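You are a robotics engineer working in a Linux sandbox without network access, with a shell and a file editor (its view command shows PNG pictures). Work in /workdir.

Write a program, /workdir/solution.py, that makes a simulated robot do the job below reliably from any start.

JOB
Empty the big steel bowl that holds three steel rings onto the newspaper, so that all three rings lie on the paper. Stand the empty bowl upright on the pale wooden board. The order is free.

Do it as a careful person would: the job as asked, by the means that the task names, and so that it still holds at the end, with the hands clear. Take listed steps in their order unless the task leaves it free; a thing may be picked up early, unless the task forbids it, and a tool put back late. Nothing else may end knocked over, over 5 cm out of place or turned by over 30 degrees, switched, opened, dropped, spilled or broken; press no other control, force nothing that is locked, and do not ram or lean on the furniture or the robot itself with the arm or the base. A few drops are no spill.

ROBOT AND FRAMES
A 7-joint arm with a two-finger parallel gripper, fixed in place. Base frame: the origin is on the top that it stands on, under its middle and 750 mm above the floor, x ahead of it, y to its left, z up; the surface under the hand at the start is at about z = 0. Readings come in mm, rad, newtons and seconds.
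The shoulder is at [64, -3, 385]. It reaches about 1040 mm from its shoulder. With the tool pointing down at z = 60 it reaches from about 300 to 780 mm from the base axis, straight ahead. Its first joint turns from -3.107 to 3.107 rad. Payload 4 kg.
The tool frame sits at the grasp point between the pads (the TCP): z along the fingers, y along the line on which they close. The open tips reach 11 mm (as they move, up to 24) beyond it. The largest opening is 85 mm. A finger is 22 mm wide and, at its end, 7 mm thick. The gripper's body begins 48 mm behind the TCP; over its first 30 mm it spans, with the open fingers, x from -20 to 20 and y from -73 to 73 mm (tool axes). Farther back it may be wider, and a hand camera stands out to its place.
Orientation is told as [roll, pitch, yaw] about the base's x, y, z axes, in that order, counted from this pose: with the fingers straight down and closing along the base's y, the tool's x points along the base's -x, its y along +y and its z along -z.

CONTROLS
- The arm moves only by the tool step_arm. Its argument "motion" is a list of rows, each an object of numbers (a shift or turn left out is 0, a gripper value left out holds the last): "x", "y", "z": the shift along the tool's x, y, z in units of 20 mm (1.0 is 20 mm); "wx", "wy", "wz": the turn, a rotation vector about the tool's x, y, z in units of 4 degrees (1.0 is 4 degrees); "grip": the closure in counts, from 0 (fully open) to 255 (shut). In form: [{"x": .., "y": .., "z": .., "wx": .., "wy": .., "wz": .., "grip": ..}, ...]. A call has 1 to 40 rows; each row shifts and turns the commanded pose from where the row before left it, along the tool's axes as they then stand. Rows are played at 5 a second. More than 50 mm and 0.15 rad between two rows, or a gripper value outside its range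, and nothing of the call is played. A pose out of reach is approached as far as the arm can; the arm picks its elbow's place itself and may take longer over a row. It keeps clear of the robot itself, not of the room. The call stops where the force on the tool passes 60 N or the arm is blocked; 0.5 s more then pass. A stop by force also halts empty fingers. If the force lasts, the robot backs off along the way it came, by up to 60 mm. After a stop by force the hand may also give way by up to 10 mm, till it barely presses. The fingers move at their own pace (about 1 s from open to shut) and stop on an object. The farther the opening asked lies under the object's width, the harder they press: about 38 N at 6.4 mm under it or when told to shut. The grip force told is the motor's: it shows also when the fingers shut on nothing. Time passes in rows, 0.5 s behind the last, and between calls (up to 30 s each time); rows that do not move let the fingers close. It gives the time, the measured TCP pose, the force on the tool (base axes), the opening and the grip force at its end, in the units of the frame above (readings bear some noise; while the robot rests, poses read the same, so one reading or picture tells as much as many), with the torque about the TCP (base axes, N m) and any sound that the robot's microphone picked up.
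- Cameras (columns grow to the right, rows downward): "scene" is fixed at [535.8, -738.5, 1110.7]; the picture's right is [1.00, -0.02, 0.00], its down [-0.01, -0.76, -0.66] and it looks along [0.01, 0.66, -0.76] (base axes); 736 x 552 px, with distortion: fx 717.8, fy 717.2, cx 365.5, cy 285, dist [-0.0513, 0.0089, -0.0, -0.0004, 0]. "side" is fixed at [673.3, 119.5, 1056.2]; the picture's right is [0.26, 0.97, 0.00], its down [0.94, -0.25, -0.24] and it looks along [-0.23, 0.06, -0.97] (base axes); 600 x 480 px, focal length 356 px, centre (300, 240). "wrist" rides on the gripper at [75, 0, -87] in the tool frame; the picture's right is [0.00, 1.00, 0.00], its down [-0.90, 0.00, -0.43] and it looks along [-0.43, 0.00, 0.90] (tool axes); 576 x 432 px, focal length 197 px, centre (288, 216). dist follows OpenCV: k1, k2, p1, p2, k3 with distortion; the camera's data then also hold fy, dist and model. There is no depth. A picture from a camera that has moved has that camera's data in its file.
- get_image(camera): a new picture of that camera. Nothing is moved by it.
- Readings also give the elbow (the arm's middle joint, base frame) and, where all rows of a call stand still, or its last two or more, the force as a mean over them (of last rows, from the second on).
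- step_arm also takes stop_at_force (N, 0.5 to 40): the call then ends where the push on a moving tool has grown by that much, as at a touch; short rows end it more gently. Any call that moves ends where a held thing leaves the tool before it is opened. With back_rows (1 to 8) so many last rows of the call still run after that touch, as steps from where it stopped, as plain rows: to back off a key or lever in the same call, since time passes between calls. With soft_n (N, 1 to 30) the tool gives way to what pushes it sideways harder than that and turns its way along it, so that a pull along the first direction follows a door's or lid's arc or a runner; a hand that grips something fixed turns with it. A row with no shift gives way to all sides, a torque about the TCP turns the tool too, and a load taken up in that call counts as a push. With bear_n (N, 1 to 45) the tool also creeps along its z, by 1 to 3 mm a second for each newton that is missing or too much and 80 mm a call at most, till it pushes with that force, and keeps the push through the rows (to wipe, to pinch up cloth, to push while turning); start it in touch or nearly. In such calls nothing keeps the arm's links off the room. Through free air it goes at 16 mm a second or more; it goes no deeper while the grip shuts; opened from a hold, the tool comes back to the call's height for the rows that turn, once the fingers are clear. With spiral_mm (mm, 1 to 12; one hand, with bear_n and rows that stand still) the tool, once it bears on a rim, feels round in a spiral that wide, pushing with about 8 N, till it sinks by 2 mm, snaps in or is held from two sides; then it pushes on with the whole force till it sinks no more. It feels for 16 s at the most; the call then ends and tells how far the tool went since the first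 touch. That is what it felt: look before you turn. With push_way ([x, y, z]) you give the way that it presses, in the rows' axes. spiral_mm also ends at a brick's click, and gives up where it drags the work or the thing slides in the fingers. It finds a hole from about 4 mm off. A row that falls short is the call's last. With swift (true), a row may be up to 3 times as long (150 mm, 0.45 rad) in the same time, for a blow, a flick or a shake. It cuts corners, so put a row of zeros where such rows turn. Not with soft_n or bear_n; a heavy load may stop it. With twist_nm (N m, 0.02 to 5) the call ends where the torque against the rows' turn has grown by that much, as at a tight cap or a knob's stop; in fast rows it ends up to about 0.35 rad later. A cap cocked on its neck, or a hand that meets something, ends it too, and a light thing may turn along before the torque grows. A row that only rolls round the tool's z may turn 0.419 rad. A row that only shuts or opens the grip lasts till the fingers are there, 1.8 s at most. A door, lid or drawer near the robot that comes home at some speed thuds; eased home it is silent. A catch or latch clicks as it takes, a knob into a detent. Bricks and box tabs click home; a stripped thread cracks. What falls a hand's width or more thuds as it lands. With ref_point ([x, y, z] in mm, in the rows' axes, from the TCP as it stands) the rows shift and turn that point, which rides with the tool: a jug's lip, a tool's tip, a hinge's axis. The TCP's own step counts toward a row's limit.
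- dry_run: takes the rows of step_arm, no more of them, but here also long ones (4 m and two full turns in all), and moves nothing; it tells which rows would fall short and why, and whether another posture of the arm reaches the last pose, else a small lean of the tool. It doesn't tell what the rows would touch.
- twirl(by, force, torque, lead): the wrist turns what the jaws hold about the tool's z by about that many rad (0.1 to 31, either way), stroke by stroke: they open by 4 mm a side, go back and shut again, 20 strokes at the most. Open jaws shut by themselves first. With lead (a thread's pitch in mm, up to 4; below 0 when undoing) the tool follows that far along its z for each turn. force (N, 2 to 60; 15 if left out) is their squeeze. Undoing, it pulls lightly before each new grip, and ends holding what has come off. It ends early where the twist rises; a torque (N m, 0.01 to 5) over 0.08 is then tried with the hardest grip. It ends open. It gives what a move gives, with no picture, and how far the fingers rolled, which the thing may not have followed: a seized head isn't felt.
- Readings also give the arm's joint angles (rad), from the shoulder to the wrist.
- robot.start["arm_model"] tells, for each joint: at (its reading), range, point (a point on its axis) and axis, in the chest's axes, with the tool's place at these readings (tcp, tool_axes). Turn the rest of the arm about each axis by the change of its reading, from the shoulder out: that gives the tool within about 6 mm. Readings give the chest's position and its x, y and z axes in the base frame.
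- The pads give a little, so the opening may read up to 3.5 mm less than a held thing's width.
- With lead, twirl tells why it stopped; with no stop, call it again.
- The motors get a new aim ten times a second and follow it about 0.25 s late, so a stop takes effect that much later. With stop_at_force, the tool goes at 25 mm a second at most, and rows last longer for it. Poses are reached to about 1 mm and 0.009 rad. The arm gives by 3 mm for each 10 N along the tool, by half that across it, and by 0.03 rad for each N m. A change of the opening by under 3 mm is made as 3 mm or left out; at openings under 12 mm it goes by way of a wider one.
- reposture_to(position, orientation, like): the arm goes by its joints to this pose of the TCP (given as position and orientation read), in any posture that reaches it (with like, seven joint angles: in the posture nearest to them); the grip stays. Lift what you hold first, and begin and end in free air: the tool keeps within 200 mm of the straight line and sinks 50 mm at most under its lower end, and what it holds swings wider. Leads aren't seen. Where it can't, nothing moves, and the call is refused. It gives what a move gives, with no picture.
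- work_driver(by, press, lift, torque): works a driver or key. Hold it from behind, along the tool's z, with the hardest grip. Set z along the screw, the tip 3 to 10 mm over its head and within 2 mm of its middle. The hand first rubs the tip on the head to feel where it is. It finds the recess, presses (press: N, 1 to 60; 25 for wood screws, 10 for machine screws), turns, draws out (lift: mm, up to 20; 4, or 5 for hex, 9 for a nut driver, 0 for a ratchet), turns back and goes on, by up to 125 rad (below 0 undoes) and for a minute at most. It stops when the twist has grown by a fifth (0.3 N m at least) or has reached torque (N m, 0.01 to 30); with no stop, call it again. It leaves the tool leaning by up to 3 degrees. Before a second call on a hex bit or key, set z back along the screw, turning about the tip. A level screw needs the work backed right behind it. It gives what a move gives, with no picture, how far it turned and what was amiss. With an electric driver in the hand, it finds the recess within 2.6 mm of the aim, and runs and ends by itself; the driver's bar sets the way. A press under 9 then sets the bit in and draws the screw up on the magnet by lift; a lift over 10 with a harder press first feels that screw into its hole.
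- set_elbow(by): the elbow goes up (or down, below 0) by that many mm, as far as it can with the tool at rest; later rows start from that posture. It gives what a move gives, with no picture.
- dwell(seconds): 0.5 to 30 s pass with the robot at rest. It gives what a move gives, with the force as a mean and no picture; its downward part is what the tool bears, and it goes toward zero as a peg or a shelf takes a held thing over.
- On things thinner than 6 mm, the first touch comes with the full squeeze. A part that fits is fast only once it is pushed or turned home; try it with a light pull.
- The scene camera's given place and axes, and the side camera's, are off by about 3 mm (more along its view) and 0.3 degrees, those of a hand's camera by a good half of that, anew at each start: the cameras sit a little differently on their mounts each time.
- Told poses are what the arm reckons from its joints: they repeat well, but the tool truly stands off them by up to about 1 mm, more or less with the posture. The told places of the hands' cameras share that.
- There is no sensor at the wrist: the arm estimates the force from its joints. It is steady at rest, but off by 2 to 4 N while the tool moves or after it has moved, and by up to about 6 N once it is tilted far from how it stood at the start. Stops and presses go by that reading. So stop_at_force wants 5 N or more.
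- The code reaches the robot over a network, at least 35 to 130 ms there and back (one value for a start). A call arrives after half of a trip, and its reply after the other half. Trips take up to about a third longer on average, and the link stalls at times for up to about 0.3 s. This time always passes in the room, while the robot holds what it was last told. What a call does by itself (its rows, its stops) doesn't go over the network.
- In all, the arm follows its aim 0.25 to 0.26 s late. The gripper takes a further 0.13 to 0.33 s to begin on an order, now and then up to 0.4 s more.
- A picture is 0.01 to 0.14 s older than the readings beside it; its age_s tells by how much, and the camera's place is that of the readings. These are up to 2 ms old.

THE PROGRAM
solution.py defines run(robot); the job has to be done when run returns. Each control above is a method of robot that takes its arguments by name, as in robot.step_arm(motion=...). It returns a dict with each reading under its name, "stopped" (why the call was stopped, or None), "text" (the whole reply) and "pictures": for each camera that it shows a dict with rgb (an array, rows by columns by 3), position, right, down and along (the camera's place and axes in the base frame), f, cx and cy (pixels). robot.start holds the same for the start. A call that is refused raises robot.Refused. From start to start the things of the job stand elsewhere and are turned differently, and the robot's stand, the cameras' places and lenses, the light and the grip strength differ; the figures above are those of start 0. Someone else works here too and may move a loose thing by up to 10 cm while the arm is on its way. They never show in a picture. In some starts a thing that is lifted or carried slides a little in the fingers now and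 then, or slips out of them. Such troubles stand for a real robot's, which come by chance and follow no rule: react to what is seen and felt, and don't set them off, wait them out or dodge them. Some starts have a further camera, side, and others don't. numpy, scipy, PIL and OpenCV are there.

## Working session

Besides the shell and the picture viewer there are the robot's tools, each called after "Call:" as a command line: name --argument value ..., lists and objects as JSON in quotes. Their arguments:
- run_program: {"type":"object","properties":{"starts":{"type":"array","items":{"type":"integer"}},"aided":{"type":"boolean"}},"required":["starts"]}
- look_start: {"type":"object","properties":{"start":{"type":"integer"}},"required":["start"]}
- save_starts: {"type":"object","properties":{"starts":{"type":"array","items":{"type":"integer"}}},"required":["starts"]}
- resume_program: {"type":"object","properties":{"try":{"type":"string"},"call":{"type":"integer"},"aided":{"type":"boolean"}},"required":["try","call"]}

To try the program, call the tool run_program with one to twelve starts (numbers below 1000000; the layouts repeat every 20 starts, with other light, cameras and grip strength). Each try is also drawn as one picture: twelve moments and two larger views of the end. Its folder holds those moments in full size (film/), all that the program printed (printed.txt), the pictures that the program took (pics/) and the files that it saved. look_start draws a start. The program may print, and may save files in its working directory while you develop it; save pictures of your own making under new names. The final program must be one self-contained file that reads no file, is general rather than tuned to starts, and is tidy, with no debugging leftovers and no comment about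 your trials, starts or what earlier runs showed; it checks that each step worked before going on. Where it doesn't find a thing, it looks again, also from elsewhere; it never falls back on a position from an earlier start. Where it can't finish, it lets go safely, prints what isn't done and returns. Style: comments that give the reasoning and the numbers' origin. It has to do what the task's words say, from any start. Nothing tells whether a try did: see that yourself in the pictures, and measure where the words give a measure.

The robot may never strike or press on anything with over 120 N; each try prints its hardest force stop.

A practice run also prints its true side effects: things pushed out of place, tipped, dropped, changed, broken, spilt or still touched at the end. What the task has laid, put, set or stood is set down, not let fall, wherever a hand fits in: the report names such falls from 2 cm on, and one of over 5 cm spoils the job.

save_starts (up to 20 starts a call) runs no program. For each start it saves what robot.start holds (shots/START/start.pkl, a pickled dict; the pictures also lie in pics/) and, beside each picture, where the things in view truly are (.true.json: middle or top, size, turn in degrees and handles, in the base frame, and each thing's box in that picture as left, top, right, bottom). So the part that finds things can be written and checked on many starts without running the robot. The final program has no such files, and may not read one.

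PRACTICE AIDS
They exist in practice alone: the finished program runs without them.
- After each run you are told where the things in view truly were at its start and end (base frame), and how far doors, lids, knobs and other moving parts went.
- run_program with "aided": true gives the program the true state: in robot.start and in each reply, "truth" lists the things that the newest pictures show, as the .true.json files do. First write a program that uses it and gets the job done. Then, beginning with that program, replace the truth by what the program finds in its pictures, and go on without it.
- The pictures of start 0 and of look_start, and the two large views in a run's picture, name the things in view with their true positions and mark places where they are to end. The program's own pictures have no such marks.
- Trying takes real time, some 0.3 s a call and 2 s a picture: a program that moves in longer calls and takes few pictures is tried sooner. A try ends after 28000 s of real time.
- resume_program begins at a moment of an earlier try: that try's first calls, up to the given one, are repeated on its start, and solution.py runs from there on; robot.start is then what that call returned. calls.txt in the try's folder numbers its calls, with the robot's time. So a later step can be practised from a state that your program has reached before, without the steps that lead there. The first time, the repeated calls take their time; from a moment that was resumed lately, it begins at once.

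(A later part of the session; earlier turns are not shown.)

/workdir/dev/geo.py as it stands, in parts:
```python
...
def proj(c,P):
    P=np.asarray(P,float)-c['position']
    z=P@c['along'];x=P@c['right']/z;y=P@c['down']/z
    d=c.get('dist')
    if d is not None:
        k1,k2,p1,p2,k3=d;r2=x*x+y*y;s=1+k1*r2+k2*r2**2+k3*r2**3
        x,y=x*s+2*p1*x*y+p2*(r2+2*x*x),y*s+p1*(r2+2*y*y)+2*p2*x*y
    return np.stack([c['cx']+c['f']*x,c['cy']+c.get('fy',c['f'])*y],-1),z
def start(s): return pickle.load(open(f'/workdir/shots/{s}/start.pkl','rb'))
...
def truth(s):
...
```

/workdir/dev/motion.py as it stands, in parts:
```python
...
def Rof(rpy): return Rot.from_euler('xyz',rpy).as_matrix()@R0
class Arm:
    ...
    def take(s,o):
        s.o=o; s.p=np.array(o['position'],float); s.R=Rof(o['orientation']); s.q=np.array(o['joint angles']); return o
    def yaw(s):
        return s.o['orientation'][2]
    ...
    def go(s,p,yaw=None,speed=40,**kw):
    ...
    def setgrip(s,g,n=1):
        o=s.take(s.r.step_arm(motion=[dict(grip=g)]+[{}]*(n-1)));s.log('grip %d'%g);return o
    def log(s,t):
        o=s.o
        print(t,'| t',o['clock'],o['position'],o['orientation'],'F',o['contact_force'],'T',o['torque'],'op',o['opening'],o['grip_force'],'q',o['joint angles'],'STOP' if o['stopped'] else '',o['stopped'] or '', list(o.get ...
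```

View /tmp/a.png

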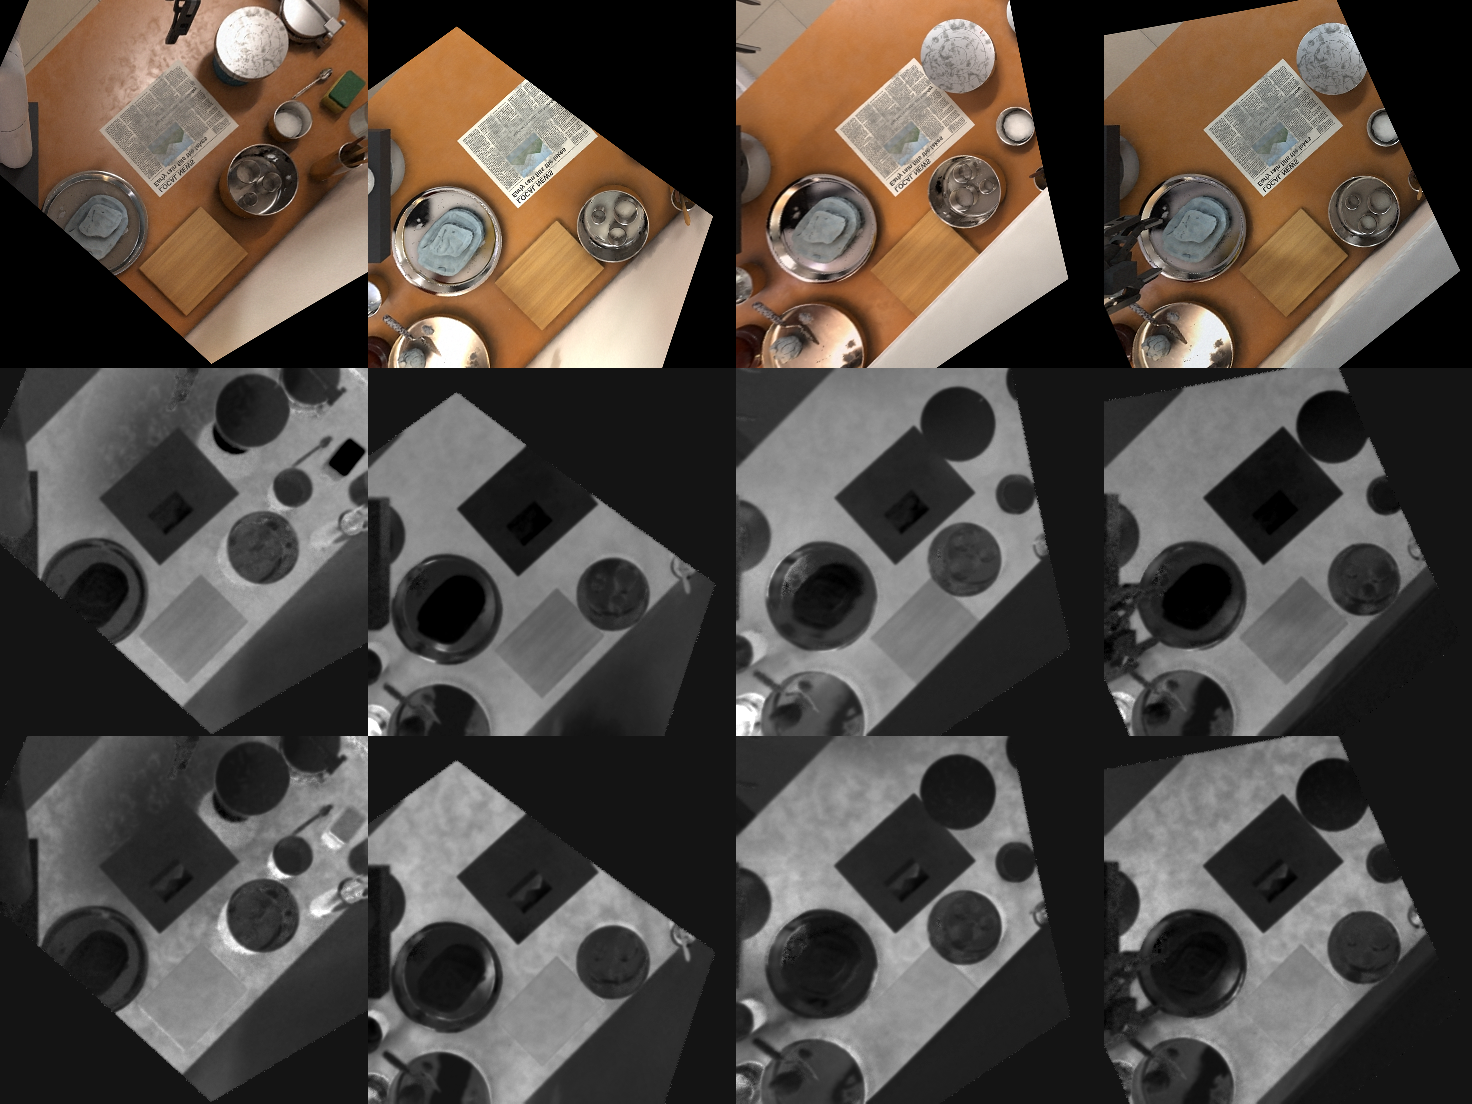

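```bash
cd /workdir; cat > dev/see.py <<'E'
import itertools
from collections import namedtuple

import cv2
import numpy as np
from scipy.spatial.transform import Rotation

BOWL_R, BOWL_H, BOWL_FLOOR = 97.0, 60.0, 4.0
RING_DS, RING_H = (70.0, 56.0, 42.0), 25.0
BOARD_SIZE, BOARD_H = (260.0, 200.0), 12.0
PAPER_SIZE = (320.0, 270.0)

Rect = namedtuple("Rect", "xy angle size score")
Circle = namedtuple("Circle", "xy z r score")


def unit(angle):
    return np.array([np.cos(angle), np.sin(angle)])


def project(cam, points):
    rel = np.asarray(points, float) - cam["position"]
    depth = rel @ cam["along"]
    x, y = (rel @ cam[axis] / np.maximum(depth, 1.0) for axis in ("right", "down"))
    r2 = x * x + y * y
    ahead = depth > 15
    if cam.get("dist") is not None:
        k1, k2, p1, p2, k3 = cam["dist"]
        ahead &= r2 < 1.5
        gain = 1 + r2 * (k1 + r2 * (k2 + r2 * k3))
        x, y = (x * gain + 2 * p1 * x * y + p2 * (r2 + 2 * x * x),
                y * gain + 2 * p2 * x * y + p1 * (r2 + 2 * y * y))
    uv = np.stack([cam["cx"] + cam["f"] * x, cam["cy"] + cam.get("fy", cam["f"]) * y], -1)
    return np.where(ahead[..., None], np.clip(uv, -5000, 5000), -5000)


def hide(cam, *solids):
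    free = cam.get("free", np.ones(cam["rgb"].shape[:2], np.uint8)).copy()
    for corners in solids:
        uv = project(cam, corners)
        uv = uv[uv[:, 0] > -5000]
        if len(uv) > 2:
            cv2.fillConvexPoly(free, cv2.convexHull(np.round(uv).astype(np.int32)), 0)
    return dict(cam, free=free)


def tip_reach(opening):
    return 24.0 - 13.0 * (opening / 85.0) ** 2.5


def hand_solids(position, axes, opening):
    half, tip = opening / 2, tip_reach(opening) + 1
    pad = [(half - 1, tip), (half + 9, tip), (half - 1, tip - 42), (half + 12, tip - 42)]
    link = [(half - 2, tip - 36), (half + 24, tip - 36), (5, -80), (85, -80)]
    body = [(-45, -48), (45, -48), (-45, -85), (45, -85)]
    solids = [[(x, side * y, z) for y, z in outline for x in (-w, w)]
              for outline, w in ((pad, 13), (link, 21)) for side in (-1, 1)]
    solids.append([(x, y, z) for y, z in body for x in (-38, 38)])
    return [position + np.array(s) @ axes.T for s in solids]


class TopView:
    def __init__(self, cam, centre, half, z, step):
        self.step = step
        ticks = np.arange(-int(half / step), int(half / step) + 1) * step
        self.xy = np.stack(np.meshgrid(centre[0] + ticks, centre[1] + ticks), -1)
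        uv = project(cam, np.dstack([self.xy, np.full(self.xy.shape[:2], z)])).astype(np.float32)
        rgb = cam["rgb"].astype(np.float32)
        pixel = np.linalg.norm(np.append(centre, z) - cam["position"]) / cam["f"]
        if step > 1.5 * pixel:
            rgb = cv2.GaussianBlur(rgb, (0, 0), 0.4 * step / pixel)
        warped = cv2.remap(rgb, uv, None, cv2.INTER_CUBIC, borderMode=cv2.BORDER_REPLICATE)
        self.log = np.log(np.maximum(warped, 0) + 8)
        free = cam.get("free", np.ones(rgb.shape[:2], np.uint8))
        seen = cv2.remap(free, uv, None, cv2.INTER_NEAREST)
        self.seen = cv2.erode(seen, np.ones((5, 5), np.uint8)).astype(np.float32)
        self.pixel = pixel


def gradient(image, sigma):
    smooth = cv2.GaussianBlur(image, (0, 0), sigma)
    return [cv2.Sobel(smooth, cv2.CV_32F, *d, scale=1 / 8) for d in ((1, 0), (0, 1))]


def correlate(image, kernel):
    return cv2.filter2D(image, -1, kernel.astype(np.float32), borderType=cv2.BORDER_CONSTANT)


def find_rect(cams, size, z, wooden, centre=(0, 0), half=1050):
    step = 5.0 if half > 500 else 3.0
    views = [TopView(cam, centre, half, z, step) for cam in cams]
    ex = ey = fit = 0
    for v in views:
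        gx, gy = gradient(v.log[..., 0] - v.log[..., 1], 1.0)
        weight = v.seen / np.sqrt(gx * gx + gy * gy + 0.012 ** 2)
        ex, ey = ex + gx * weight, ey + gy * weight
        yellow = np.clip((cv2.blur(v.log[..., 1] - v.log[..., 2], (3, 3)) - 0.27) / 0.08, -1, 1)
        fit = fit + v.seen * np.minimum(yellow if wooden else -yellow, 0)
    count = np.maximum(sum(v.seen for v in views), 1)
    spread = gradient(ex / count, 1.0)[0] + gradient(ey / count, 1.0)[1]
    field = spread * step / (2 * sum(size)) + 0.7 * fit / count * step ** 2 / np.prod(size)
    n = int(np.hypot(*size) / 2 / step) + 2
    x, y = np.meshgrid(*[np.arange(-n, n + 1) * step] * 2)

    def best_at(angle):
        c, s = unit(angle)
        inside = np.minimum(size[0] / 2 - abs(x * c + y * s), size[1] / 2 - abs(y * c - x * s))
        score = correlate(field, np.clip(inside / step + 0.5, 0, 1))
        at = np.unravel_index(score.argmax(), score.shape)
        return Rect(views[0].xy[at], angle, size, float(score[at]))

    best = max(map(best_at, np.radians(np.arange(0, 180, 4))), key=lambda r: r.score)
    return max(map(best_at, best.angle + np.radians(np.arange(-3, 4))), key=lambda r: r.score)


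def edge_field(view):
    sigma = max(0.6, 0.5 * view.pixel / view.step)
    gx, gy = gradient(view.log.mean(-1), sigma)
    blur = lambda a: cv2.GaussianBlur(a, (0, 0), 1.0)
    energy = blur(gx * gx + gy * gy) + (0.02 / sigma) ** 2
    return blur(gx * gx - gy * gy) / energy * view.seen, blur(2 * gx * gy) / energy * view.seen


def circle_scores(views, radii):
    step = views[0].step
    fields = [edge_field(v) for v in views]
    cos2, sin2 = (sum(f[i] for f in fields) for i in (0, 1))
    seen = sum(v.seen for v in views)
    maps = []
    for r in radii:
        n = int(r / step) + 4
        x, y = np.meshgrid(*[np.arange(-n, n + 1) * step] * 2)
        band = np.exp(-0.5 * ((np.hypot(x, y) - r) / step) ** 2)
        band /= band.sum()
        turn = 2 * np.arctan2(y, x)
        hits = correlate(cos2, band * np.cos(turn)) + correlate(sin2, band * np.sin(turn))
        maps.append(hits / np.maximum(correlate(seen, band), 0.75 * len(views)))
    return maps


def peaks(score, view, count, apart):
    score = score.copy()
    found = []
    for _ in range(count):
        at = np.unravel_index(score.argmax(), score.shape)
        found.append((view.xy[at], float(score[at])))
        score[np.linalg.norm(view.xy - view.xy[at], axis=-1) < apart] = -9
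    return found


def find_rings(cams, centre, reach, z, sizes, step=0.7):
    views = [TopView(cam, centre, reach + 8, z, step) for cam in cams]
    off = np.linalg.norm(views[0].xy - centre, axis=-1)
    options = []
    for d, score in zip(sizes, circle_scores(views, [d / 2 - 1 for d in sizes])):
        score[off > reach - d / 2] = -9
        options.append([Circle(xy, z, d / 2, s) for xy, s in peaks(score, views[0], 5, 4)])

    def worth(rings):
        clash = sum(np.linalg.norm(a.xy - b.xy) < a.r + b.r - 3 for a, b in itertools.combinations(rings, 2))
        return sum(r.score for r in rings) - clash
    return list(max(itertools.product(*options), key=worth))


def bowl_candidates(cam):
    view = TopView(cam, (0, 0), 1100, BOWL_H, 2.5)
    score, = circle_scores([view], [BOWL_R])
    out = []
    for xy, s in peaks(score, view, 4, 40):
        rings = find_rings([cam], xy, BOWL_R, BOWL_FLOOR + RING_H, RING_DS, 1.2)
        out.append((xy, s, [r.score for r in rings], rings))
    return out
E
cat > dev/t1.py <<'E'
import sys,time;sys.path.insert(0,'/workdir/dev')
from geo import start,truth
from see import *
from motion import Rof
np.set_printoptions(precision=2,suppress=True,linewidth=170)
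for s in range(int(sys.argv[1]),int(sys.argv[2])):
    st=start(s);T=truth(s);P=st['pictures']
    w=hide(P['wrist'],*hand_solids(np.array(st['position']),Rof(st['orientation']),st['opening']))
    t=time.time();o=f'{s:2d}'
    for nm,size,z,wood in (('board',BOARD_SIZE,12,True),('paper',PAPER_SIZE,0,False)):
        r=find_rect([P['scene'],w],size,z,wood)
        o+=f' {nm} e={np.linalg.norm(r.xy-T[nm][0]):4.0f} a={(np.degrees(r.angle-T[nm][1])+90)%180-90:4.0f} s={r.score:.2f}'
    c=bowl_candidates(P['scene'])
    good=[x for x in c if np.linalg.norm(x[0]-T['bowl'])<20];bad=[x for x in c if np.linalg.norm(x[0]-T['bowl'])>=20]
    f=lambda x:f'e={np.linalg.norm(x[0]-T["bowl"]):.0f} rim {x[1]:.2f} rings {np.array(x[2])}'
    k=lambda x:x[1]+np.mean(x[2])
    print(o,'| good',f(max(good,key=k)) if good else None,'| bad',f(max(bad,key=k)),'%.1fs'%(time.time()-t),flush=True)
E
python3 dev/t1.py 0 30 > /tmp/o1 & python3 dev/t1.py 30 60 > /tmp/o2; wait; cat /tmp/o1 /tmp/o2
```

```text
 0 board e=   6 a=   1 s=0.60 paper e=   6 a=   1 s=0.87 | good e=8 rim 0.85 rings [0.76 0.72 0.46] | bad e=47 rim 0.67 rings [0.76 0.72 0.45] 1.5s
 1 board e=   4 a=   0 s=0.65 paper e=   6 a=   0 s=0.88 | good e=4 rim 0.88 rings [0.77 0.74 0.7 ] | bad e=44 rim 0.53 rings [0.62 0.73 0.71] 1.5s
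 2 board e=   5 a=   0 s=0.70 paper e=   1 a=   0 s=0.88 | good e=5 rim 0.85 rings [0.74 0.58 0.63] | bad e=46 rim 0.54 rings [0.74 0.47 0.63] 1.4s
 3 board e=  27 a=  -1 s=0.33 paper e=   5 a=   1 s=0.60 | good e=12 rim 0.77 rings [0.51 0.53 0.66] | bad e=487 rim 0.67 rings [0.25 0.23 0.3 ] 1.5s
 4 board e=   5 a=   2 s=0.57 paper e=   8 a=  -0 s=0.59 | good e=10 rim 0.74 rings [0.37 0.59 0.57] | bad e=68 rim 0.60 rings [0.43 0.58 0.46] 1.4s
 5 board e=   9 a=   0 s=0.75 paper e=   5 a=   0 s=0.92 | good e=8 rim 0.83 rings [0.72 0.67 0.7 ] | bad e=69 rim 0.59 rings [0.36 0.27 0.7 ] 1.4s
 6 board e=  21 a=  -2 s=0.35 paper e=   0 a=  -0 s=0.91 | good e=5 rim 0.79 rings [0.75 0.69 0.44] | bad e=473 rim 0.59 rings [0.29 0.34 0.33] 1.4s
 7 board e=   5 a=   0 s=0.57 paper e=   4 a=  -0 s=0.87 | good e=1 rim 0.87 rings [0.8  0.69 0.66] | bad e=40 rim 0.54 rings [0.65 0.69 0.66] 1.5s
 8 board e=   2 a=   0 s=0.66 paper e=   0 a=  -0 s=0.93 | good e=3 rim 0.85 rings [0.78 0.8  0.67] | bad e=44 rim 0.62 rings [0.45 0.8  0.67] 1.6s
 9 board e=   6 a=   0 s=0.62 paper e=   4 a=   0 s=0.88 | good e=5 rim 0.86 rings [0.76 0.7  0.57] | bad e=45 rim 0.50 rings [0.56 0.7  0.57] 1.5s
10 board e=   8 a=   0 s=0.71 paper e=   4 a=  -0 s=0.85 | good e=5 rim 0.89 rings [0.68 0.63 0.61] | bad e=37 rim 0.56 rings [0.51 0.63 0.46] 1.5s
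11 board e=  11 a=   0 s=0.53 paper e=   4 a=   0 s=0.84 | good e=17 rim 0.82 rings [0.75 0.61 0.39] | bad e=67 rim 0.58 rings [0.75 0.61 0.4 ] 1.4s
12 board e=   8 a=   0 s=0.68 paper e=   4 a=  -0 s=0.90 | good e=7 rim 0.86 rings [0.74 0.69 0.68] | bad e=50 rim 0.59 rings [0.74 0.5  0.67] 1.4s
13 board e=   9 a=   0 s=0.66 paper e=   5 a=   0 s=0.92 | good e=11 rim 0.83 rings [0.71 0.47 0.52] | bad e=60 rim 0.56 rings [0.39 0.39 0.52] 1.4s
14 board e=   4 a=   0 s=0.67 paper e=   1 a=   0 s=0.93 | good e=7 rim 0.86 rings [0.8  0.81 0.73] | bad e=41 rim 0.54 rings [0.79 0.58 0.72] 1.5s
15 board e=   4 a=   0 s=0.68 paper e=   5 a=  -1 s=0.87 | good e=6 rim 0.86 rings [0.72 0.61 0.61] | bad e=46 rim 0.55 rings [0.72 0.58 0.4 ] 1.4s
16 board e=   0 a=  -2 s=0.62 paper e=   0 a=  -0 s=0.92 | good e=5 rim 0.81 rings [0.58 0.62 0.7 ] | bad e=66 rim 0.57 rings [0.42 0.56 0.7 ] 1.4s
17 board e=   5 a=   0 s=0.68 paper e=   1 a=  -1 s=0.87 | good e=9 rim 0.89 rings [0.63 0.56 0.62] | bad e=68 rim 0.60 rings [0.63 0.45 0.4 ] 1.4s
18 board e=   4 a=   0 s=0.75 paper e=   0 a=  -0 s=0.90 | good e=4 rim 0.86 rings [0.76 0.59 0.6 ] | bad e=55 rim 0.62 rings [0.62 0.38 0.39] 1.4s
19 board e=   2 a=   0 s=0.59 paper e=   5 a=  -0 s=0.79 | good e=4 rim 0.81 rings [0.73 0.67 0.7 ] | bad e=51 rim 0.49 rings [0.36 0.39 0.69] 1.4s
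20 board e=   7 a=  -0 s=0.54 paper e=   1 a=  -0 s=0.89 | good e=10 rim 0.84 rings [0.85 0.71 0.72] | bad e=47 rim 0.62 rings [0.85 0.71 0.65] 1.5s
21 board e=   1 a=  -1 s=0.19 paper e=   4 a=  -0 s=0.88 | good e=1 rim 0.85 rings [0.67 0.65 0.64] | bad e=375 rim 0.59 rings [0.24 0.38 0.37] 1.4s
22 board e=  10 a=   0 s=0.64 paper e=   6 a=  -1 s=0.83 | good e=4 rim 0.88 rings [0.7  0.71 0.68] | bad e=39 rim 0.55 rings [0.7  0.56 0.64] 1.4s
23 board e=  16 a=  -1 s=0.28 paper e=   4 a=   0 s=0.92 | good e=3 rim 0.84 rings [0.66 0.57 0.49] | bad e=45 rim 0.58 rings [0.32 0.39 0.46] 1.4s
24 board e=  14 a=   2 s=0.52 paper e=   5 a=  -0 s=0.92 | good e=3 rim 0.83 rings [0.44 0.57 0.68] | bad e=80 rim 0.58 rings [0.41 0.56 0.41] 1.4s
25 board e=   1 a=   0 s=0.68 paper e=   4 a=  -1 s=0.88 | good e=4 rim 0.91 rings [0.74 0.7  0.68] | bad e=44 rim 0.57 rings [0.74 0.59 0.68] 1.4s
26 board e=  21 a=  -2 s=0.36 paper e=   1 a=  -0 s=0.93 | good e=6 rim 0.87 rings [0.72 0.62 0.56] | bad e=57 rim 0.59 rings [0.72 0.4  0.45] 1.5s
27 board e=   7 a=  -1 s=0.62 paper e=   1 a=   0 s=0.93 | good e=5 rim 0.87 rings [0.77 0.74 0.66] | bad e=45 rim 0.59 rings [0.46 0.75 0.63] 1.5s
28 board e=   2 a=   1 s=0.52 paper e=   5 a=  -0 s=0.83 | good e=10 rim 0.82 rings [0.76 0.81 0.62] | bad e=44 rim 0.59 rings [0.7  0.81 0.62] 1.7s
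29 board e=   2 a=   0 s=0.64 paper e=   4 a=   0 s=0.90 | good e=2 rim 0.87 rings [0.85 0.78 0.74] | bad e=43 rim 0.53 rings [0.61 0.68 0.74] 1.6s
30 board e=   4 a=   0 s=0.75 paper e=   5 a=  -0 s=0.90 | good e=11 rim 0.88 rings [0.68 0.56 0.59] | bad e=62 rim 0.58 rings [0.68 0.4  0.44] 1.5s
31 board e=   8 a=   0 s=0.74 paper e=   4 a=  -0 s=0.93 | good e=10 rim 0.83 rings [0.7  0.66 0.44] | bad e=59 rim 0.54 rings [0.58 0.39 0.38] 1.5s
32 board e=   6 a=   0 s=0.65 paper e=   4 a=  -0 s=0.88 | good e=3 rim 0.87 rings [0.69 0.68 0.65] | bad e=43 rim 0.56 rings [0.68 0.68 0.58] 1.4s
33 board e=   1 a=   1 s=0.75 paper e=   4 a=  -0 s=0.90 | good e=5 rim 0.87 rings [0.69 0.79 0.66] | bad e=37 rim 0.51 rings [0.7  0.71 0.62] 1.5s
34 board e=   8 a=   0 s=0.48 paper e=   9 a=   1 s=0.78 | good e=9 rim 0.85 rings [0.79 0.58 0.59] | bad e=417 rim 0.56 rings [0.29 0.35 0.29] 1.4s
35 board e=   7 a=   0 s=0.72 paper e=   7 a=  -0 s=0.89 | good e=5 rim 0.82 rings [0.71 0.7  0.57] | bad e=37 rim 0.59 rings [0.71 0.48 0.57] 1.5s
36 board e=   5 a=  -1 s=0.61 paper e=   0 a=   1 s=0.73 | good e=3 rim 0.88 rings [0.73 0.66 0.58] | bad e=49 rim 0.59 rings [0.38 0.35 0.59] 1.4s
37 board e=   5 a=   0 s=0.67 paper e=   5 a=   0 s=0.63 | good e=7 rim 0.83 rings [0.46 0.61 0.64] | bad e=84 rim 0.58 rings [0.3  0.61 0.5 ] 1.5s
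38 board e=   4 a=   0 s=0.69 paper e=   4 a=  -0 s=0.93 | good e=6 rim 0.75 rings [0.81 0.65 0.43] | bad e=51 rim 0.56 rings [0.81 0.66 0.43] 1.5s
39 board e=   9 a=   0 s=0.54 paper e=   5 a=  -0 s=0.82 | good e=7 rim 0.88 rings [0.68 0.58 0.64] | bad e=418 rim 0.56 rings [0.36 0.38 0.29] 1.6s
40 board e=   4 a=   1 s=0.62 paper e=   4 a=  -0 s=0.93 | good e=4 rim 0.81 rings [0.77 0.72 0.73] | bad e=45 rim 0.71 rings [0.77 0.72 0.59] 1.4s
41 board e=   1 a=   0 s=0.64 paper e=   5 a=   0 s=0.79 | good e=4 rim 0.78 rings [0.79 0.8  0.71] | bad e=40 rim 0.56 rings [0.44 0.8  0.5 ] 1.4s
42 board e=  10 a=   0 s=0.46 paper e=   5 a=   0 s=0.85 | good e=7 rim 0.88 rings [0.76 0.52 0.53] | bad e=411 rim 0.57 rings [0.26 0.34 0.28] 1.4s
43 board e=  23 a=  -1 s=0.32 paper e=   4 a=   0 s=0.87 | good e=3 rim 0.86 rings [0.76 0.75 0.69] | bad e=43 rim 0.47 rings [0.53 0.5  0.69] 1.5s
44 board e=  11 a=   1 s=0.47 paper e=   7 a=  -0 s=0.84 | good e=9 rim 0.88 rings [0.75 0.6  0.53] | bad e=430 rim 0.62 rings [0.33 0.36 0.27] 1.5s
45 board e=   1 a=   1 s=0.73 paper e=   8 a=   1 s=0.77 | good e=5 rim 0.82 rings [0.69 0.64 0.49] | bad e=43 rim 0.67 rings [0.3  0.5  0.49] 1.4s
46 board e=  21 a=  -5 s=0.39 paper e=   7 a=  -0 s=0.88 | good e=5 rim 0.89 rings [0.66 0.67 0.67] | bad e=44 rim 0.51 rings [0.63 0.67 0.66] 1.4s
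47 board e=   6 a=   0 s=0.57 paper e=   4 a=  -0 s=0.82 | good e=9 rim 0.87 rings [0.82 0.74 0.67] | bad e=33 rim 0.54 rings [0.63 0.74 0.67] 1.4s
48 board e=   2 a=   0 s=0.63 paper e=   1 a=   1 s=0.75 | good e=2 rim 0.86 rings [0.84 0.86 0.72] | bad e=39 rim 0.56 rings [0.56 0.68 0.71] 1.4s
49 board e=   6 a=   0 s=0.54 paper e=   4 a=   0 s=0.92 | good e=3 rim 0.84 rings [0.78 0.66 0.63] | bad e=44 rim 0.58 rings [0.77 0.61 0.49] 1.4s
50 board e=   8 a=   0 s=0.72 paper e=   5 a=   1 s=0.89 | good e=10 rim 0.84 rings [0.66 0.53 0.4 ] | bad e=365 rim 0.63 rings [0.3  0.46 0.36] 1.5s
51 board e=   5 a=   0 s=0.68 paper e=   4 a=  -0 s=0.91 | good e=2 rim 0.86 rings [0.76 0.75 0.65] | bad e=40 rim 0.54 rings [0.76 0.75 0.56] 1.4s
52 board e=   5 a=   0 s=0.68 paper e=   1 a=  -0 s=0.87 | good e=0 rim 0.86 rings [0.79 0.72 0.59] | bad e=41 rim 0.53 rings [0.79 0.71 0.55] 1.4s
53 board e=   8 a=   0 s=0.73 paper e=   4 a=  -0 s=0.89 | good e=4 rim 0.83 rings [0.8  0.74 0.64] | bad e=44 rim 0.51 rings [0.8  0.56 0.64] 1.4s
54 board e=   5 a=   0 s=0.69 paper e=   4 a=   0 s=0.81 | good e=4 rim 0.85 rings [0.71 0.61 0.57] | bad e=43 rim 0.53 rings [0.55 0.61 0.57] 1.4s
55 board e=  13 a=  -2 s=0.62 paper e=  11 a=  -0 s=0.90 | good e=4 rim 0.84 rings [0.72 0.82 0.67] | bad e=41 rim 0.55 rings [0.66 0.51 0.66] 1.4s
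56 board e=   7 a=   1 s=0.46 paper e=   0 a=  -0 s=0.76 | good e=4 rim 0.88 rings [0.7  0.52 0.53] | bad e=442 rim 0.58 rings [0.26 0.37 0.35] 1.5s
57 board e=   1 a=  -1 s=0.45 paper e=   1 a=   0 s=0.86 | good e=9 rim 0.90 rings [0.78 0.59 0.63] | bad e=375 rim 0.64 rings [0.23 0.34 0.33] 1.5s
58 board e=   5 a=   1 s=0.67 paper e=   0 a=  -0 s=0.86 | good e=6 rim 0.88 rings [0.61 0.63 0.69] | bad e=435 rim 0.57 rings [0.26 0.39 0.36] 1.6s
59 board e=   6 a=   2 s=0.64 paper e=   0 a=  -0 s=0.83 | good e=6 rim 0.80 rings [0.8  0.76 0.66] | bad e=510 rim 0.58 rings [0.4  0.3  0.37] 1.5s
```

```bash
cd /workdir; python3 - <<'E'
import sys;sys.path.insert(0,'/workdir/dev')
from geo import *
import see
from motion import Rof
cols=[]
for s in (21,3,23,6,46):
    st=start(s);T=truth(s);P=st['pictures']
    w=see.hide(P['wrist'],*see.hand_solids(np.array(st['position']),Rof(st['orientation']),st['opening']))
    col=[]
    for c in (P['scene'],w):
        v=see.TopView(c,T['board'][0],250,12,2)
        im=np.clip(np.exp(v.log)-8,0,255).astype('u1')[:,:,::-1].copy();im[v.seen==0]//=2;im[v.seen==0,0]=120
        f=lambda a,k:cv2.cvtColor(np.clip(a*k+20,0,255).astype('u1'),cv2.COLOR_GRAY2BGR)
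        col+=[im,f(v.log[...,0]-v.log[...,1],400)]
        r=see.find_rect([c],see.BOARD_SIZE,12,True);print(s,np.linalg.norm(r.xy-T['board'][0]).round(),round(r.score,2))
    cols.append(np.vstack(col))
cv2.imwrite('/tmp/a.png',np.hstack(cols))
E
```

```text
21 40.0 0.15
21 11.0 0.26
3 24.0 0.39
3 7.0 0.37
23 17.0 0.31
23 27.0 0.32
6 14.0 0.32
6 21.0 0.25
46 19.0 0.4
46 21.0 0.34
```

View /tmp/a.png

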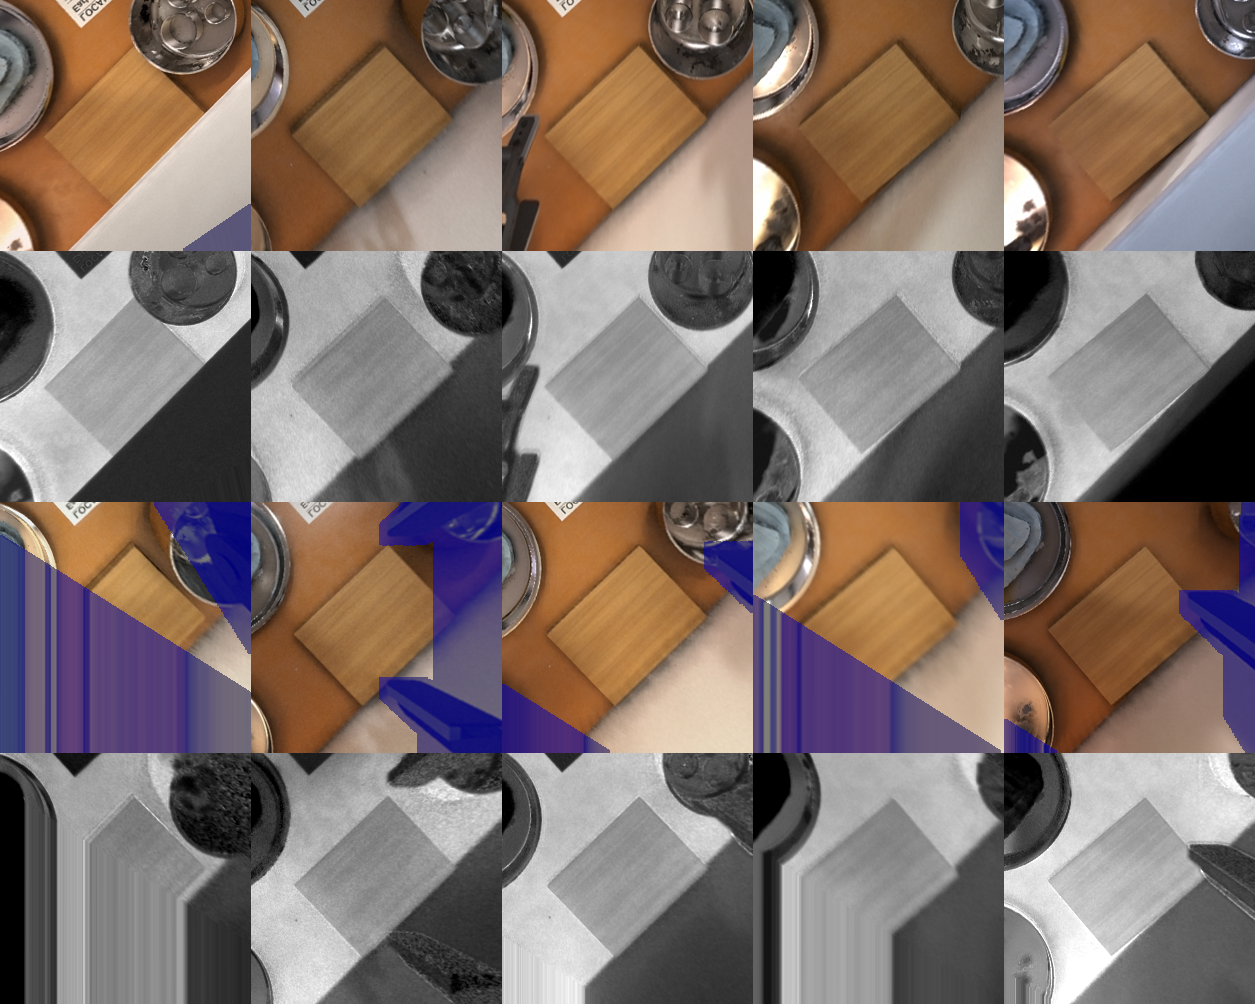

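```bash
cd /workdir; python3 - <<'E'
s=open('dev/see.py').read()
old=s[s.index("        gx, gy = gradient(v.log[..., 0] - v.log[..., 1], 1.0)"):s.index("    count = np.maximum(sum(v.seen")]
new='''        yellow = np.clip((cv2.blur(v.log[..., 1] - v.log[..., 2], (3, 3)) - 0.3) / 0.08, -1, 1)
        fit = fit + v.seen * np.minimum(yellow if wooden else -yellow, 0)
        gx, gy = gradient(v.log[..., 0] - v.log[..., 1], 1.0)
        weight = v.seen / np.sqrt(gx * gx + gy * gy + 0.012 ** 2)
        if wooden:
            weight *= cv2.erode((yellow + 1) / 2, np.ones((7, 7), np.uint8))
        ex, ey = ex + gx * weight, ey + gy * weight
'''
open('dev/see.py','w').write(s.replace(old,new))
E
python3 dev/t1.py 0 30 > /tmp/o1 & python3 dev/t1.py 30 60 > /tmp/o2; wait; cat /tmp/o1 /tmp/o2 | cut -c1-30 | paste - - - - 
cat dev/motion.py > solution.py; cat >> solution.py <<'E'
import pickle
def run(robot):
    a=Arm(robot)
    def truth(o): return {t['name']:t for t in o['truth'] if 'top' not in t}
    T=truth(robot.start)
    b=np.array(T['big steel bowl']['centre']);n=np.array(T['newspaper sheet']['centre'])
    bd=[t for t in robot.start['truth'] if t['name']=='drying board'][0]; bd=np.array(bd.get('top',bd.get('centre')))
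    k=0
    def shot(cam='wrist'):
        nonlocal k
        o=robot.get_image(camera=cam); 
        pickle.dump({x:o[x] for x in o},open(f'w{k}.pkl','wb'));k+=1
        return o
    azn=np.arctan2(n[1],n[0])
    a.go([n[0],n[1],250],a.yaw()+azn-np.arctan2(a.p[1],a.p[0]));print(a.o['elbow'])
    d=-np.pi/2-a.q[6]
    m=int(np.ceil(abs(d)/0.4))
    a.take(robot.step_arm(motion=[dict(wz=float(-d/m/np.radians(4)))]*m));a.log('roll');print(a.o['elbow'])
    a.take(robot.set_elbow(by=200));a.log('elbow');print(a.o['text'])
    shot();shot('scene')
    az=np.arctan2(b[1],b[0]);u=np.array([np.cos(az),np.sin(az),0])
    g=b-95*u; yaw=az+np.pi/2
    a.go([g[0],g[1],105],yaw);a.setgrip(170);shot()
    lean=np.radians(5)
    a.take(robot.step_arm(motion=[dict(wx=float(np.sign((Rof([0,0,yaw])[:,1])@u)*-5/4))]));a.log('lean'); print(a.R[:,2],u)
    def shift(d,speed,**kw):
        d=np.array(d,float);m=int(np.ceil(np.linalg.norm(d)/speed));v=a.R.T@d/m/20
        a.take(robot.step_arm(motion=[dict(x=float(v[0]),y=float(v[1]),z=float(v[2]))]*m,**kw));a.log('shift %s'%d.round())
    shift([g[0],g[1],55]-a.p,5,stop_at_force=10)
    a.setgrip(255,3)
    shift([0,0,35],10);print(truth(shot())['big steel bowl'])
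    d=bd-b;d[2]=0
    shift(d,20);print(truth(shot())['big steel bowl']);shot('scene')
    shift([0,0,-26],3,stop_at_force=8);print(truth(shot())['big steel bowl'])
    a.setgrip(170,2);shift([0,0,50],20);a.setgrip(0)
    azb=np.arctan2(bd[1],bd[0]);ub=np.array([np.cos(azb),np.sin(azb),0]);c=azb-1.15;cv=np.array([np.cos(c),np.sin(c),0])
    p=bd-40*cv-25*ub;a.go([p[0],p[1],105],c+np.pi);T=truth(shot())
    a.setgrip(195)
    for i,nm in enumerate(('big ring form','middle ring form','small ring form')):
        r=np.array(T[nm]['centre']);rad=T[nm]['size'][0]/2-1;B=np.array(T['big steel bowl']['centre'])
        y=a.R[:,1].copy();y[2]=0
        best=None
        for tw in np.arange(-2.6,-1,0.1):
            c=azb+tw;y=np.array([np.sin(c),-np.cos(c)])
            for sg in (1,-1):
                g=r[:2]+sg*rad*y;f=g+sg*14*y
                cl=min([80-np.linalg.norm(f-B[:2])]+[np.linalg.norm(f-T[o]['centre'][:2])-T[o]['size'][0]/2 for o in ('big ring form','middle ring form','small ring form')[i+1:]])
                if best is None or cl>best[0]: best=(cl,c,g)
        print(best);cl,c,g=best
        a.go([B[0],B[1],105],c+np.pi);a.go([g[0],g[1],78],c+np.pi,speed=15);shot()
        a.go([g[0],g[1],46],c+np.pi,speed=5,stop_at_force=8);a.setgrip(255,3)
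        a.go([g[0],g[1],80],c+np.pi,speed=10);print(truth(shot())[nm])
        a.go([B[0]-20,B[1]-20,120],c+np.pi,speed=15)
        s=n+[(i-1)*65,-(i-1)*65,0]
        a.go([(B[0]+s[0])/2,(B[1]+s[1])/2,120],c+np.pi,speed=25)
        a.go([s[0],s[1],65],azn+np.pi/2,speed=25);print(truth(shot())[nm]);shot('scene')
        a.go([s[0],s[1],28],azn+np.pi/2,speed=3,stop_at_force=6);a.setgrip(195,2)
        a.go([s[0],s[1],120],azn+np.pi/2,speed=25);print(truth(shot())[nm])
    a.go([n[0],n[1],250],azn+np.pi/2);shot();shot('scene')
    nn=np.array([1,1,0])/2**.5
    for z in (110,125,140,170):
        p=bd-60*nn;a.go([p[0],p[1],z],np.radians(-64+180))
        p=bd+70*nn;a.go([p[0],p[1],z],np.radians(-64+180),speed=4,stop_at_force=6);print('n',a.p@nn,a.o['elbow'])
        p=bd-60*nn;a.go([p[0],p[1],z],np.radians(-64+180))
E
```

```text
 0 board e=   6 a=   1 s=0.65 	 1 board e=   4 a=   0 s=0.66 	 2 board e=   5 a=   0 s=0.67 	 3 board e=  13 a=   1 s=0.48 
 4 board e=   5 a=   1 s=0.58 	 5 board e=   9 a=   0 s=0.73 	 6 board e=   8 a=  -1 s=0.50 	 7 board e=   5 a=   0 s=0.63 
 8 board e=   7 a=   0 s=0.63 	 9 board e=   9 a=  -1 s=0.59 	10 board e=   8 a=   0 s=0.69 	11 board e=  11 a=   0 s=0.52 
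12 board e=   8 a=   1 s=0.68 	13 board e=   9 a=   0 s=0.65 	14 board e=   4 a=   0 s=0.70 	15 board e=   9 a=   0 s=0.66 
16 board e=   0 a=  -2 s=0.60 	17 board e=   5 a=   0 s=0.65 	18 board e=   4 a=   0 s=0.70 	19 board e=   2 a=   0 s=0.55 
20 board e=   7 a=  -0 s=0.61 	21 board e=   1 a=  -1 s=0.41 	22 board e=   5 a=   0 s=0.63 	23 board e=   2 a=   1 s=0.49 
24 board e=   7 a=   1 s=0.59 	25 board e=   1 a=   0 s=0.69 	26 board e=  10 a=   0 s=0.53 	27 board e=   4 a=  -1 s=0.58 
28 board e=   6 a=  -1 s=0.49 	29 board e=   6 a=   0 s=0.65 	30 board e=   4 a=   0 s=0.74 	31 board e=   8 a=   0 s=0.71 
32 board e=   1 a=   0 s=0.64 	33 board e=   1 a=   1 s=0.72 	34 board e=  11 a=   0 s=0.45 	35 board e=   4 a=   0 s=0.67 
36 board e=   5 a=   1 s=0.62 	37 board e=   8 a=   0 s=0.58 	38 board e=   4 a=   0 s=0.70 	39 board e=   4 a=   0 s=0.54 
40 board e=   4 a=   1 s=0.66 	41 board e=   1 a=   0 s=0.67 	42 board e=  10 a=   0 s=0.52 	43 board e=   9 a=   1 s=0.50 
44 board e=  10 a=   0 s=0.49 	45 board e=   1 a=   1 s=0.70 	46 board e=   8 a=   0 s=0.46 	47 board e=   6 a=   0 s=0.59 
48 board e=   2 a=   0 s=0.65 	49 board e=   6 a=   0 s=0.48 	50 board e=   8 a=   0 s=0.69 	51 board e=   5 a=   0 s=0.68 
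52 board e=   5 a=   0 s=0.69 	53 board e=   5 a=   0 s=0.72 	54 board e=   5 a=   0 s=0.64 	55 board e=   8 a=  -1 s=0.61 
56 board e=   5 a=   1 s=0.45 	57 board e=   1 a=   0 s=0.46 	58 board e=   5 a=   0 s=0.66 	59 board e=   3 a=   1 s=0.64 
```

Call:
run_program --starts '[1]' --aided true

```text
start 1: the program crashed; ended at 34 s after 22 calls; force stops 0; side effects: none; picture: runs/005_start1/film.png
truly, at the start (base frame, mm): small ring form middle [765.0, 50.0, 17.0], turned 33.0 degrees; newspaper sheet middle [509.0, -120.0, 0.0], its own corners [[300.0, -113.0, 0.0], [538.0, -328.0, 1.0], [718.0, -127.0, 0.0], [481.0, 87.0, 1.0]], 100% lying open; middle ring form middle [697.0, 12.0, 17.0], turned 33.0 degrees; big ring form middle [694.0, 85.0, 17.0], turned 33.0 degrees; big steel bowl middle [721.0, 54.0, 30.0], turned 33.0 degrees; drying board top [576.0, 279.0, 12.0], turned -45.0 degrees; small clay slab middle [300.0, 167.0, 24.0]; large clay slab middle [288.0, 181.0, 11.0]; wide steel plate middle [280.0, 174.0, 10.0], turned -45.0 degrees; drying board middle [576.0, 279.0, 6.0], turned -45.0 degrees
truly, at the end (base frame, mm): small ring form middle [622.0, 280.0, 29.0], turned 35.0 degrees; newspaper sheet middle [509.0, -120.0, 0.0], its own corners [[300.0, -113.0, 0.0], [538.0, -328.0, 1.0], [718.0, -127.0, 0.0], [481.0, 87.0, 1.0]], 100% lying open; middle ring form middle [556.0, 239.0, 29.0], turned 35.0 degrees; big ring form middle [550.0, 313.0, 29.0], turned 35.0 degrees; big steel bowl middle [577.0, 283.0, 42.0], turned 35.0 degrees; drying board top [576.0, 279.0, 12.0], turned -45.0 degrees; drying board middle [576.0, 279.0, 6.0], turned -45.0 degrees; small clay slab middle [300.0, 167.0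, 24.0]; large clay slab middle [288.0, 181.0, 11.0]; wide steel plate middle [280.0, 174.0, 10.0], turned -45.0 degrees; clay scrap middle [218.0, 443.0, 7.0]; clay spatula middle [185.0, 449.0, 24.0], turned 46.0 degrees; deep steel plate middle [259.0, 537.0, 12.0], turned -45.0 degrees; rough clay lump middle [332.0, 600.0, 37.0]; clay ball middle [181.0, 521.0, 21.0]; small steel bowl middle [49.0, 330.0, 18.0], turned -45.0 degrees
truly, parts that move: wheel head turns from 0 (shut) to 360 (open) degrees: 0 at the start, 0 to 0 on the way, 0 at the end
3, -0.367, 0.583, -1.292]   []
shift [ 0.  0. 35.] | t 21.7 [626.3, 45.8, 89.3] [-0.087, -0.003, 1.644] F [0.2, 0.0, -2.3] T [-0.13, 0.23, 0.06] op 5.2 28.8 q [0.225, 0.935, 0.257, 1.515, -0.351, 0.648, -1.302]   []
{'name': 'big steel bowl', 'centre': [721.0, 57.0, 64.0], 'size': [198.0, 193.0, 60.0], 'yaw': 35.0, 'tilt': 0, 'foot_top_z': [33.0, 95.0]}
shift [-145.  225.    0.] | t 26.0 [482.3, 271.8, 88.6] [-0.087, -0.003, 1.644] F [0.9, -2.2, 0.0] T [0.15, 0.26, 0.14] op 5.2 29.2 q [0.808, 0.859, 0.335, 1.759, -0.44, 0.513, -1.712]   []
{'name': 'big steel bowl', 'centre': [577.0, 283.0, 63.0], 'size': [198.0, 193.0, 60.0], 'yaw': 35.0, 'tilt': 1, 'foot_top_z': [32.0, 94.0]}
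shift [  0.   0. -26.] | t 29.1 [482.9, 271.5, 67.2] [-0.092, -0.003, 1.646] F [0.1, 0.1, 1.3] T [0.05, 0.05, 0.19] op 5.2 29.5 q [0.794, 0.901, 0.309, 1.765, -0.459, 0.459, -1.695] STOP stopped in row 9: the force on the tool changed by as much as was asked; the commanded pose now lies on the row's line, as far along as the tool got []
{'name': 'big steel bowl', 'centre': [578.0, 283.0, 42.0], 'size': [198.0, 193.0, 60.0], 'yaw': 35.0, 'tilt': 0, 'foot_top_z': [12.0, 72.0]}
grip 170 | t 30.9 [482.5, 271.4, 67.2] [-0.092, -0.005, 1.644] F [0.1, -0.3, 2.4] T [-0.02, 0.08, 0.14] op 28.0 0.1 q [0.794, 0.901, 0.309, 1.765, -0.459, 0.459, -1.695]   []
shift [ 0.  0. 50.] | t 32.2 [482.3, 271.4, 117.2] [-0.087, 0.0, 1.644] F [1.1, -0.3, -1.6] T [-0.06, 0.1, -0.11] op 28.0 0.1 q [0.836, 0.806, 0.375, 1.754, -0.419, 0.579, -1.73]   []
grip 0 | t 34.1 [482.4, 271.4, 116.9] [-0.087, 0.0, 1.644] F [1.2, -0.2, -1.5] T [-0.04, 0.12, -0.11] op 85.3 0.1 q [0.836, 0.806, 0.375, 1.754, -0.419, 0.579, -1.73]   []
Traceback (most recent call last):
  File "solution.py", line 76, in run
    p=bd-40*cv-25*ub;a.go([p[0],p[1],105],c+np.pi);T=truth(shot())
                     ~~~~^^^^^^^^^^^^^^^^^^^^^^^^^
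  File "solution.py", line 32, in go
    o=s.take(s.r.step_arm(motion=rows[i:i+40],**kw))
             ~~~~~~~~~~~~^^^^^^^^^^^^^^^^^^^^^^^^^^
Refused: row 1 steps farther than a row can; nothing moved
```

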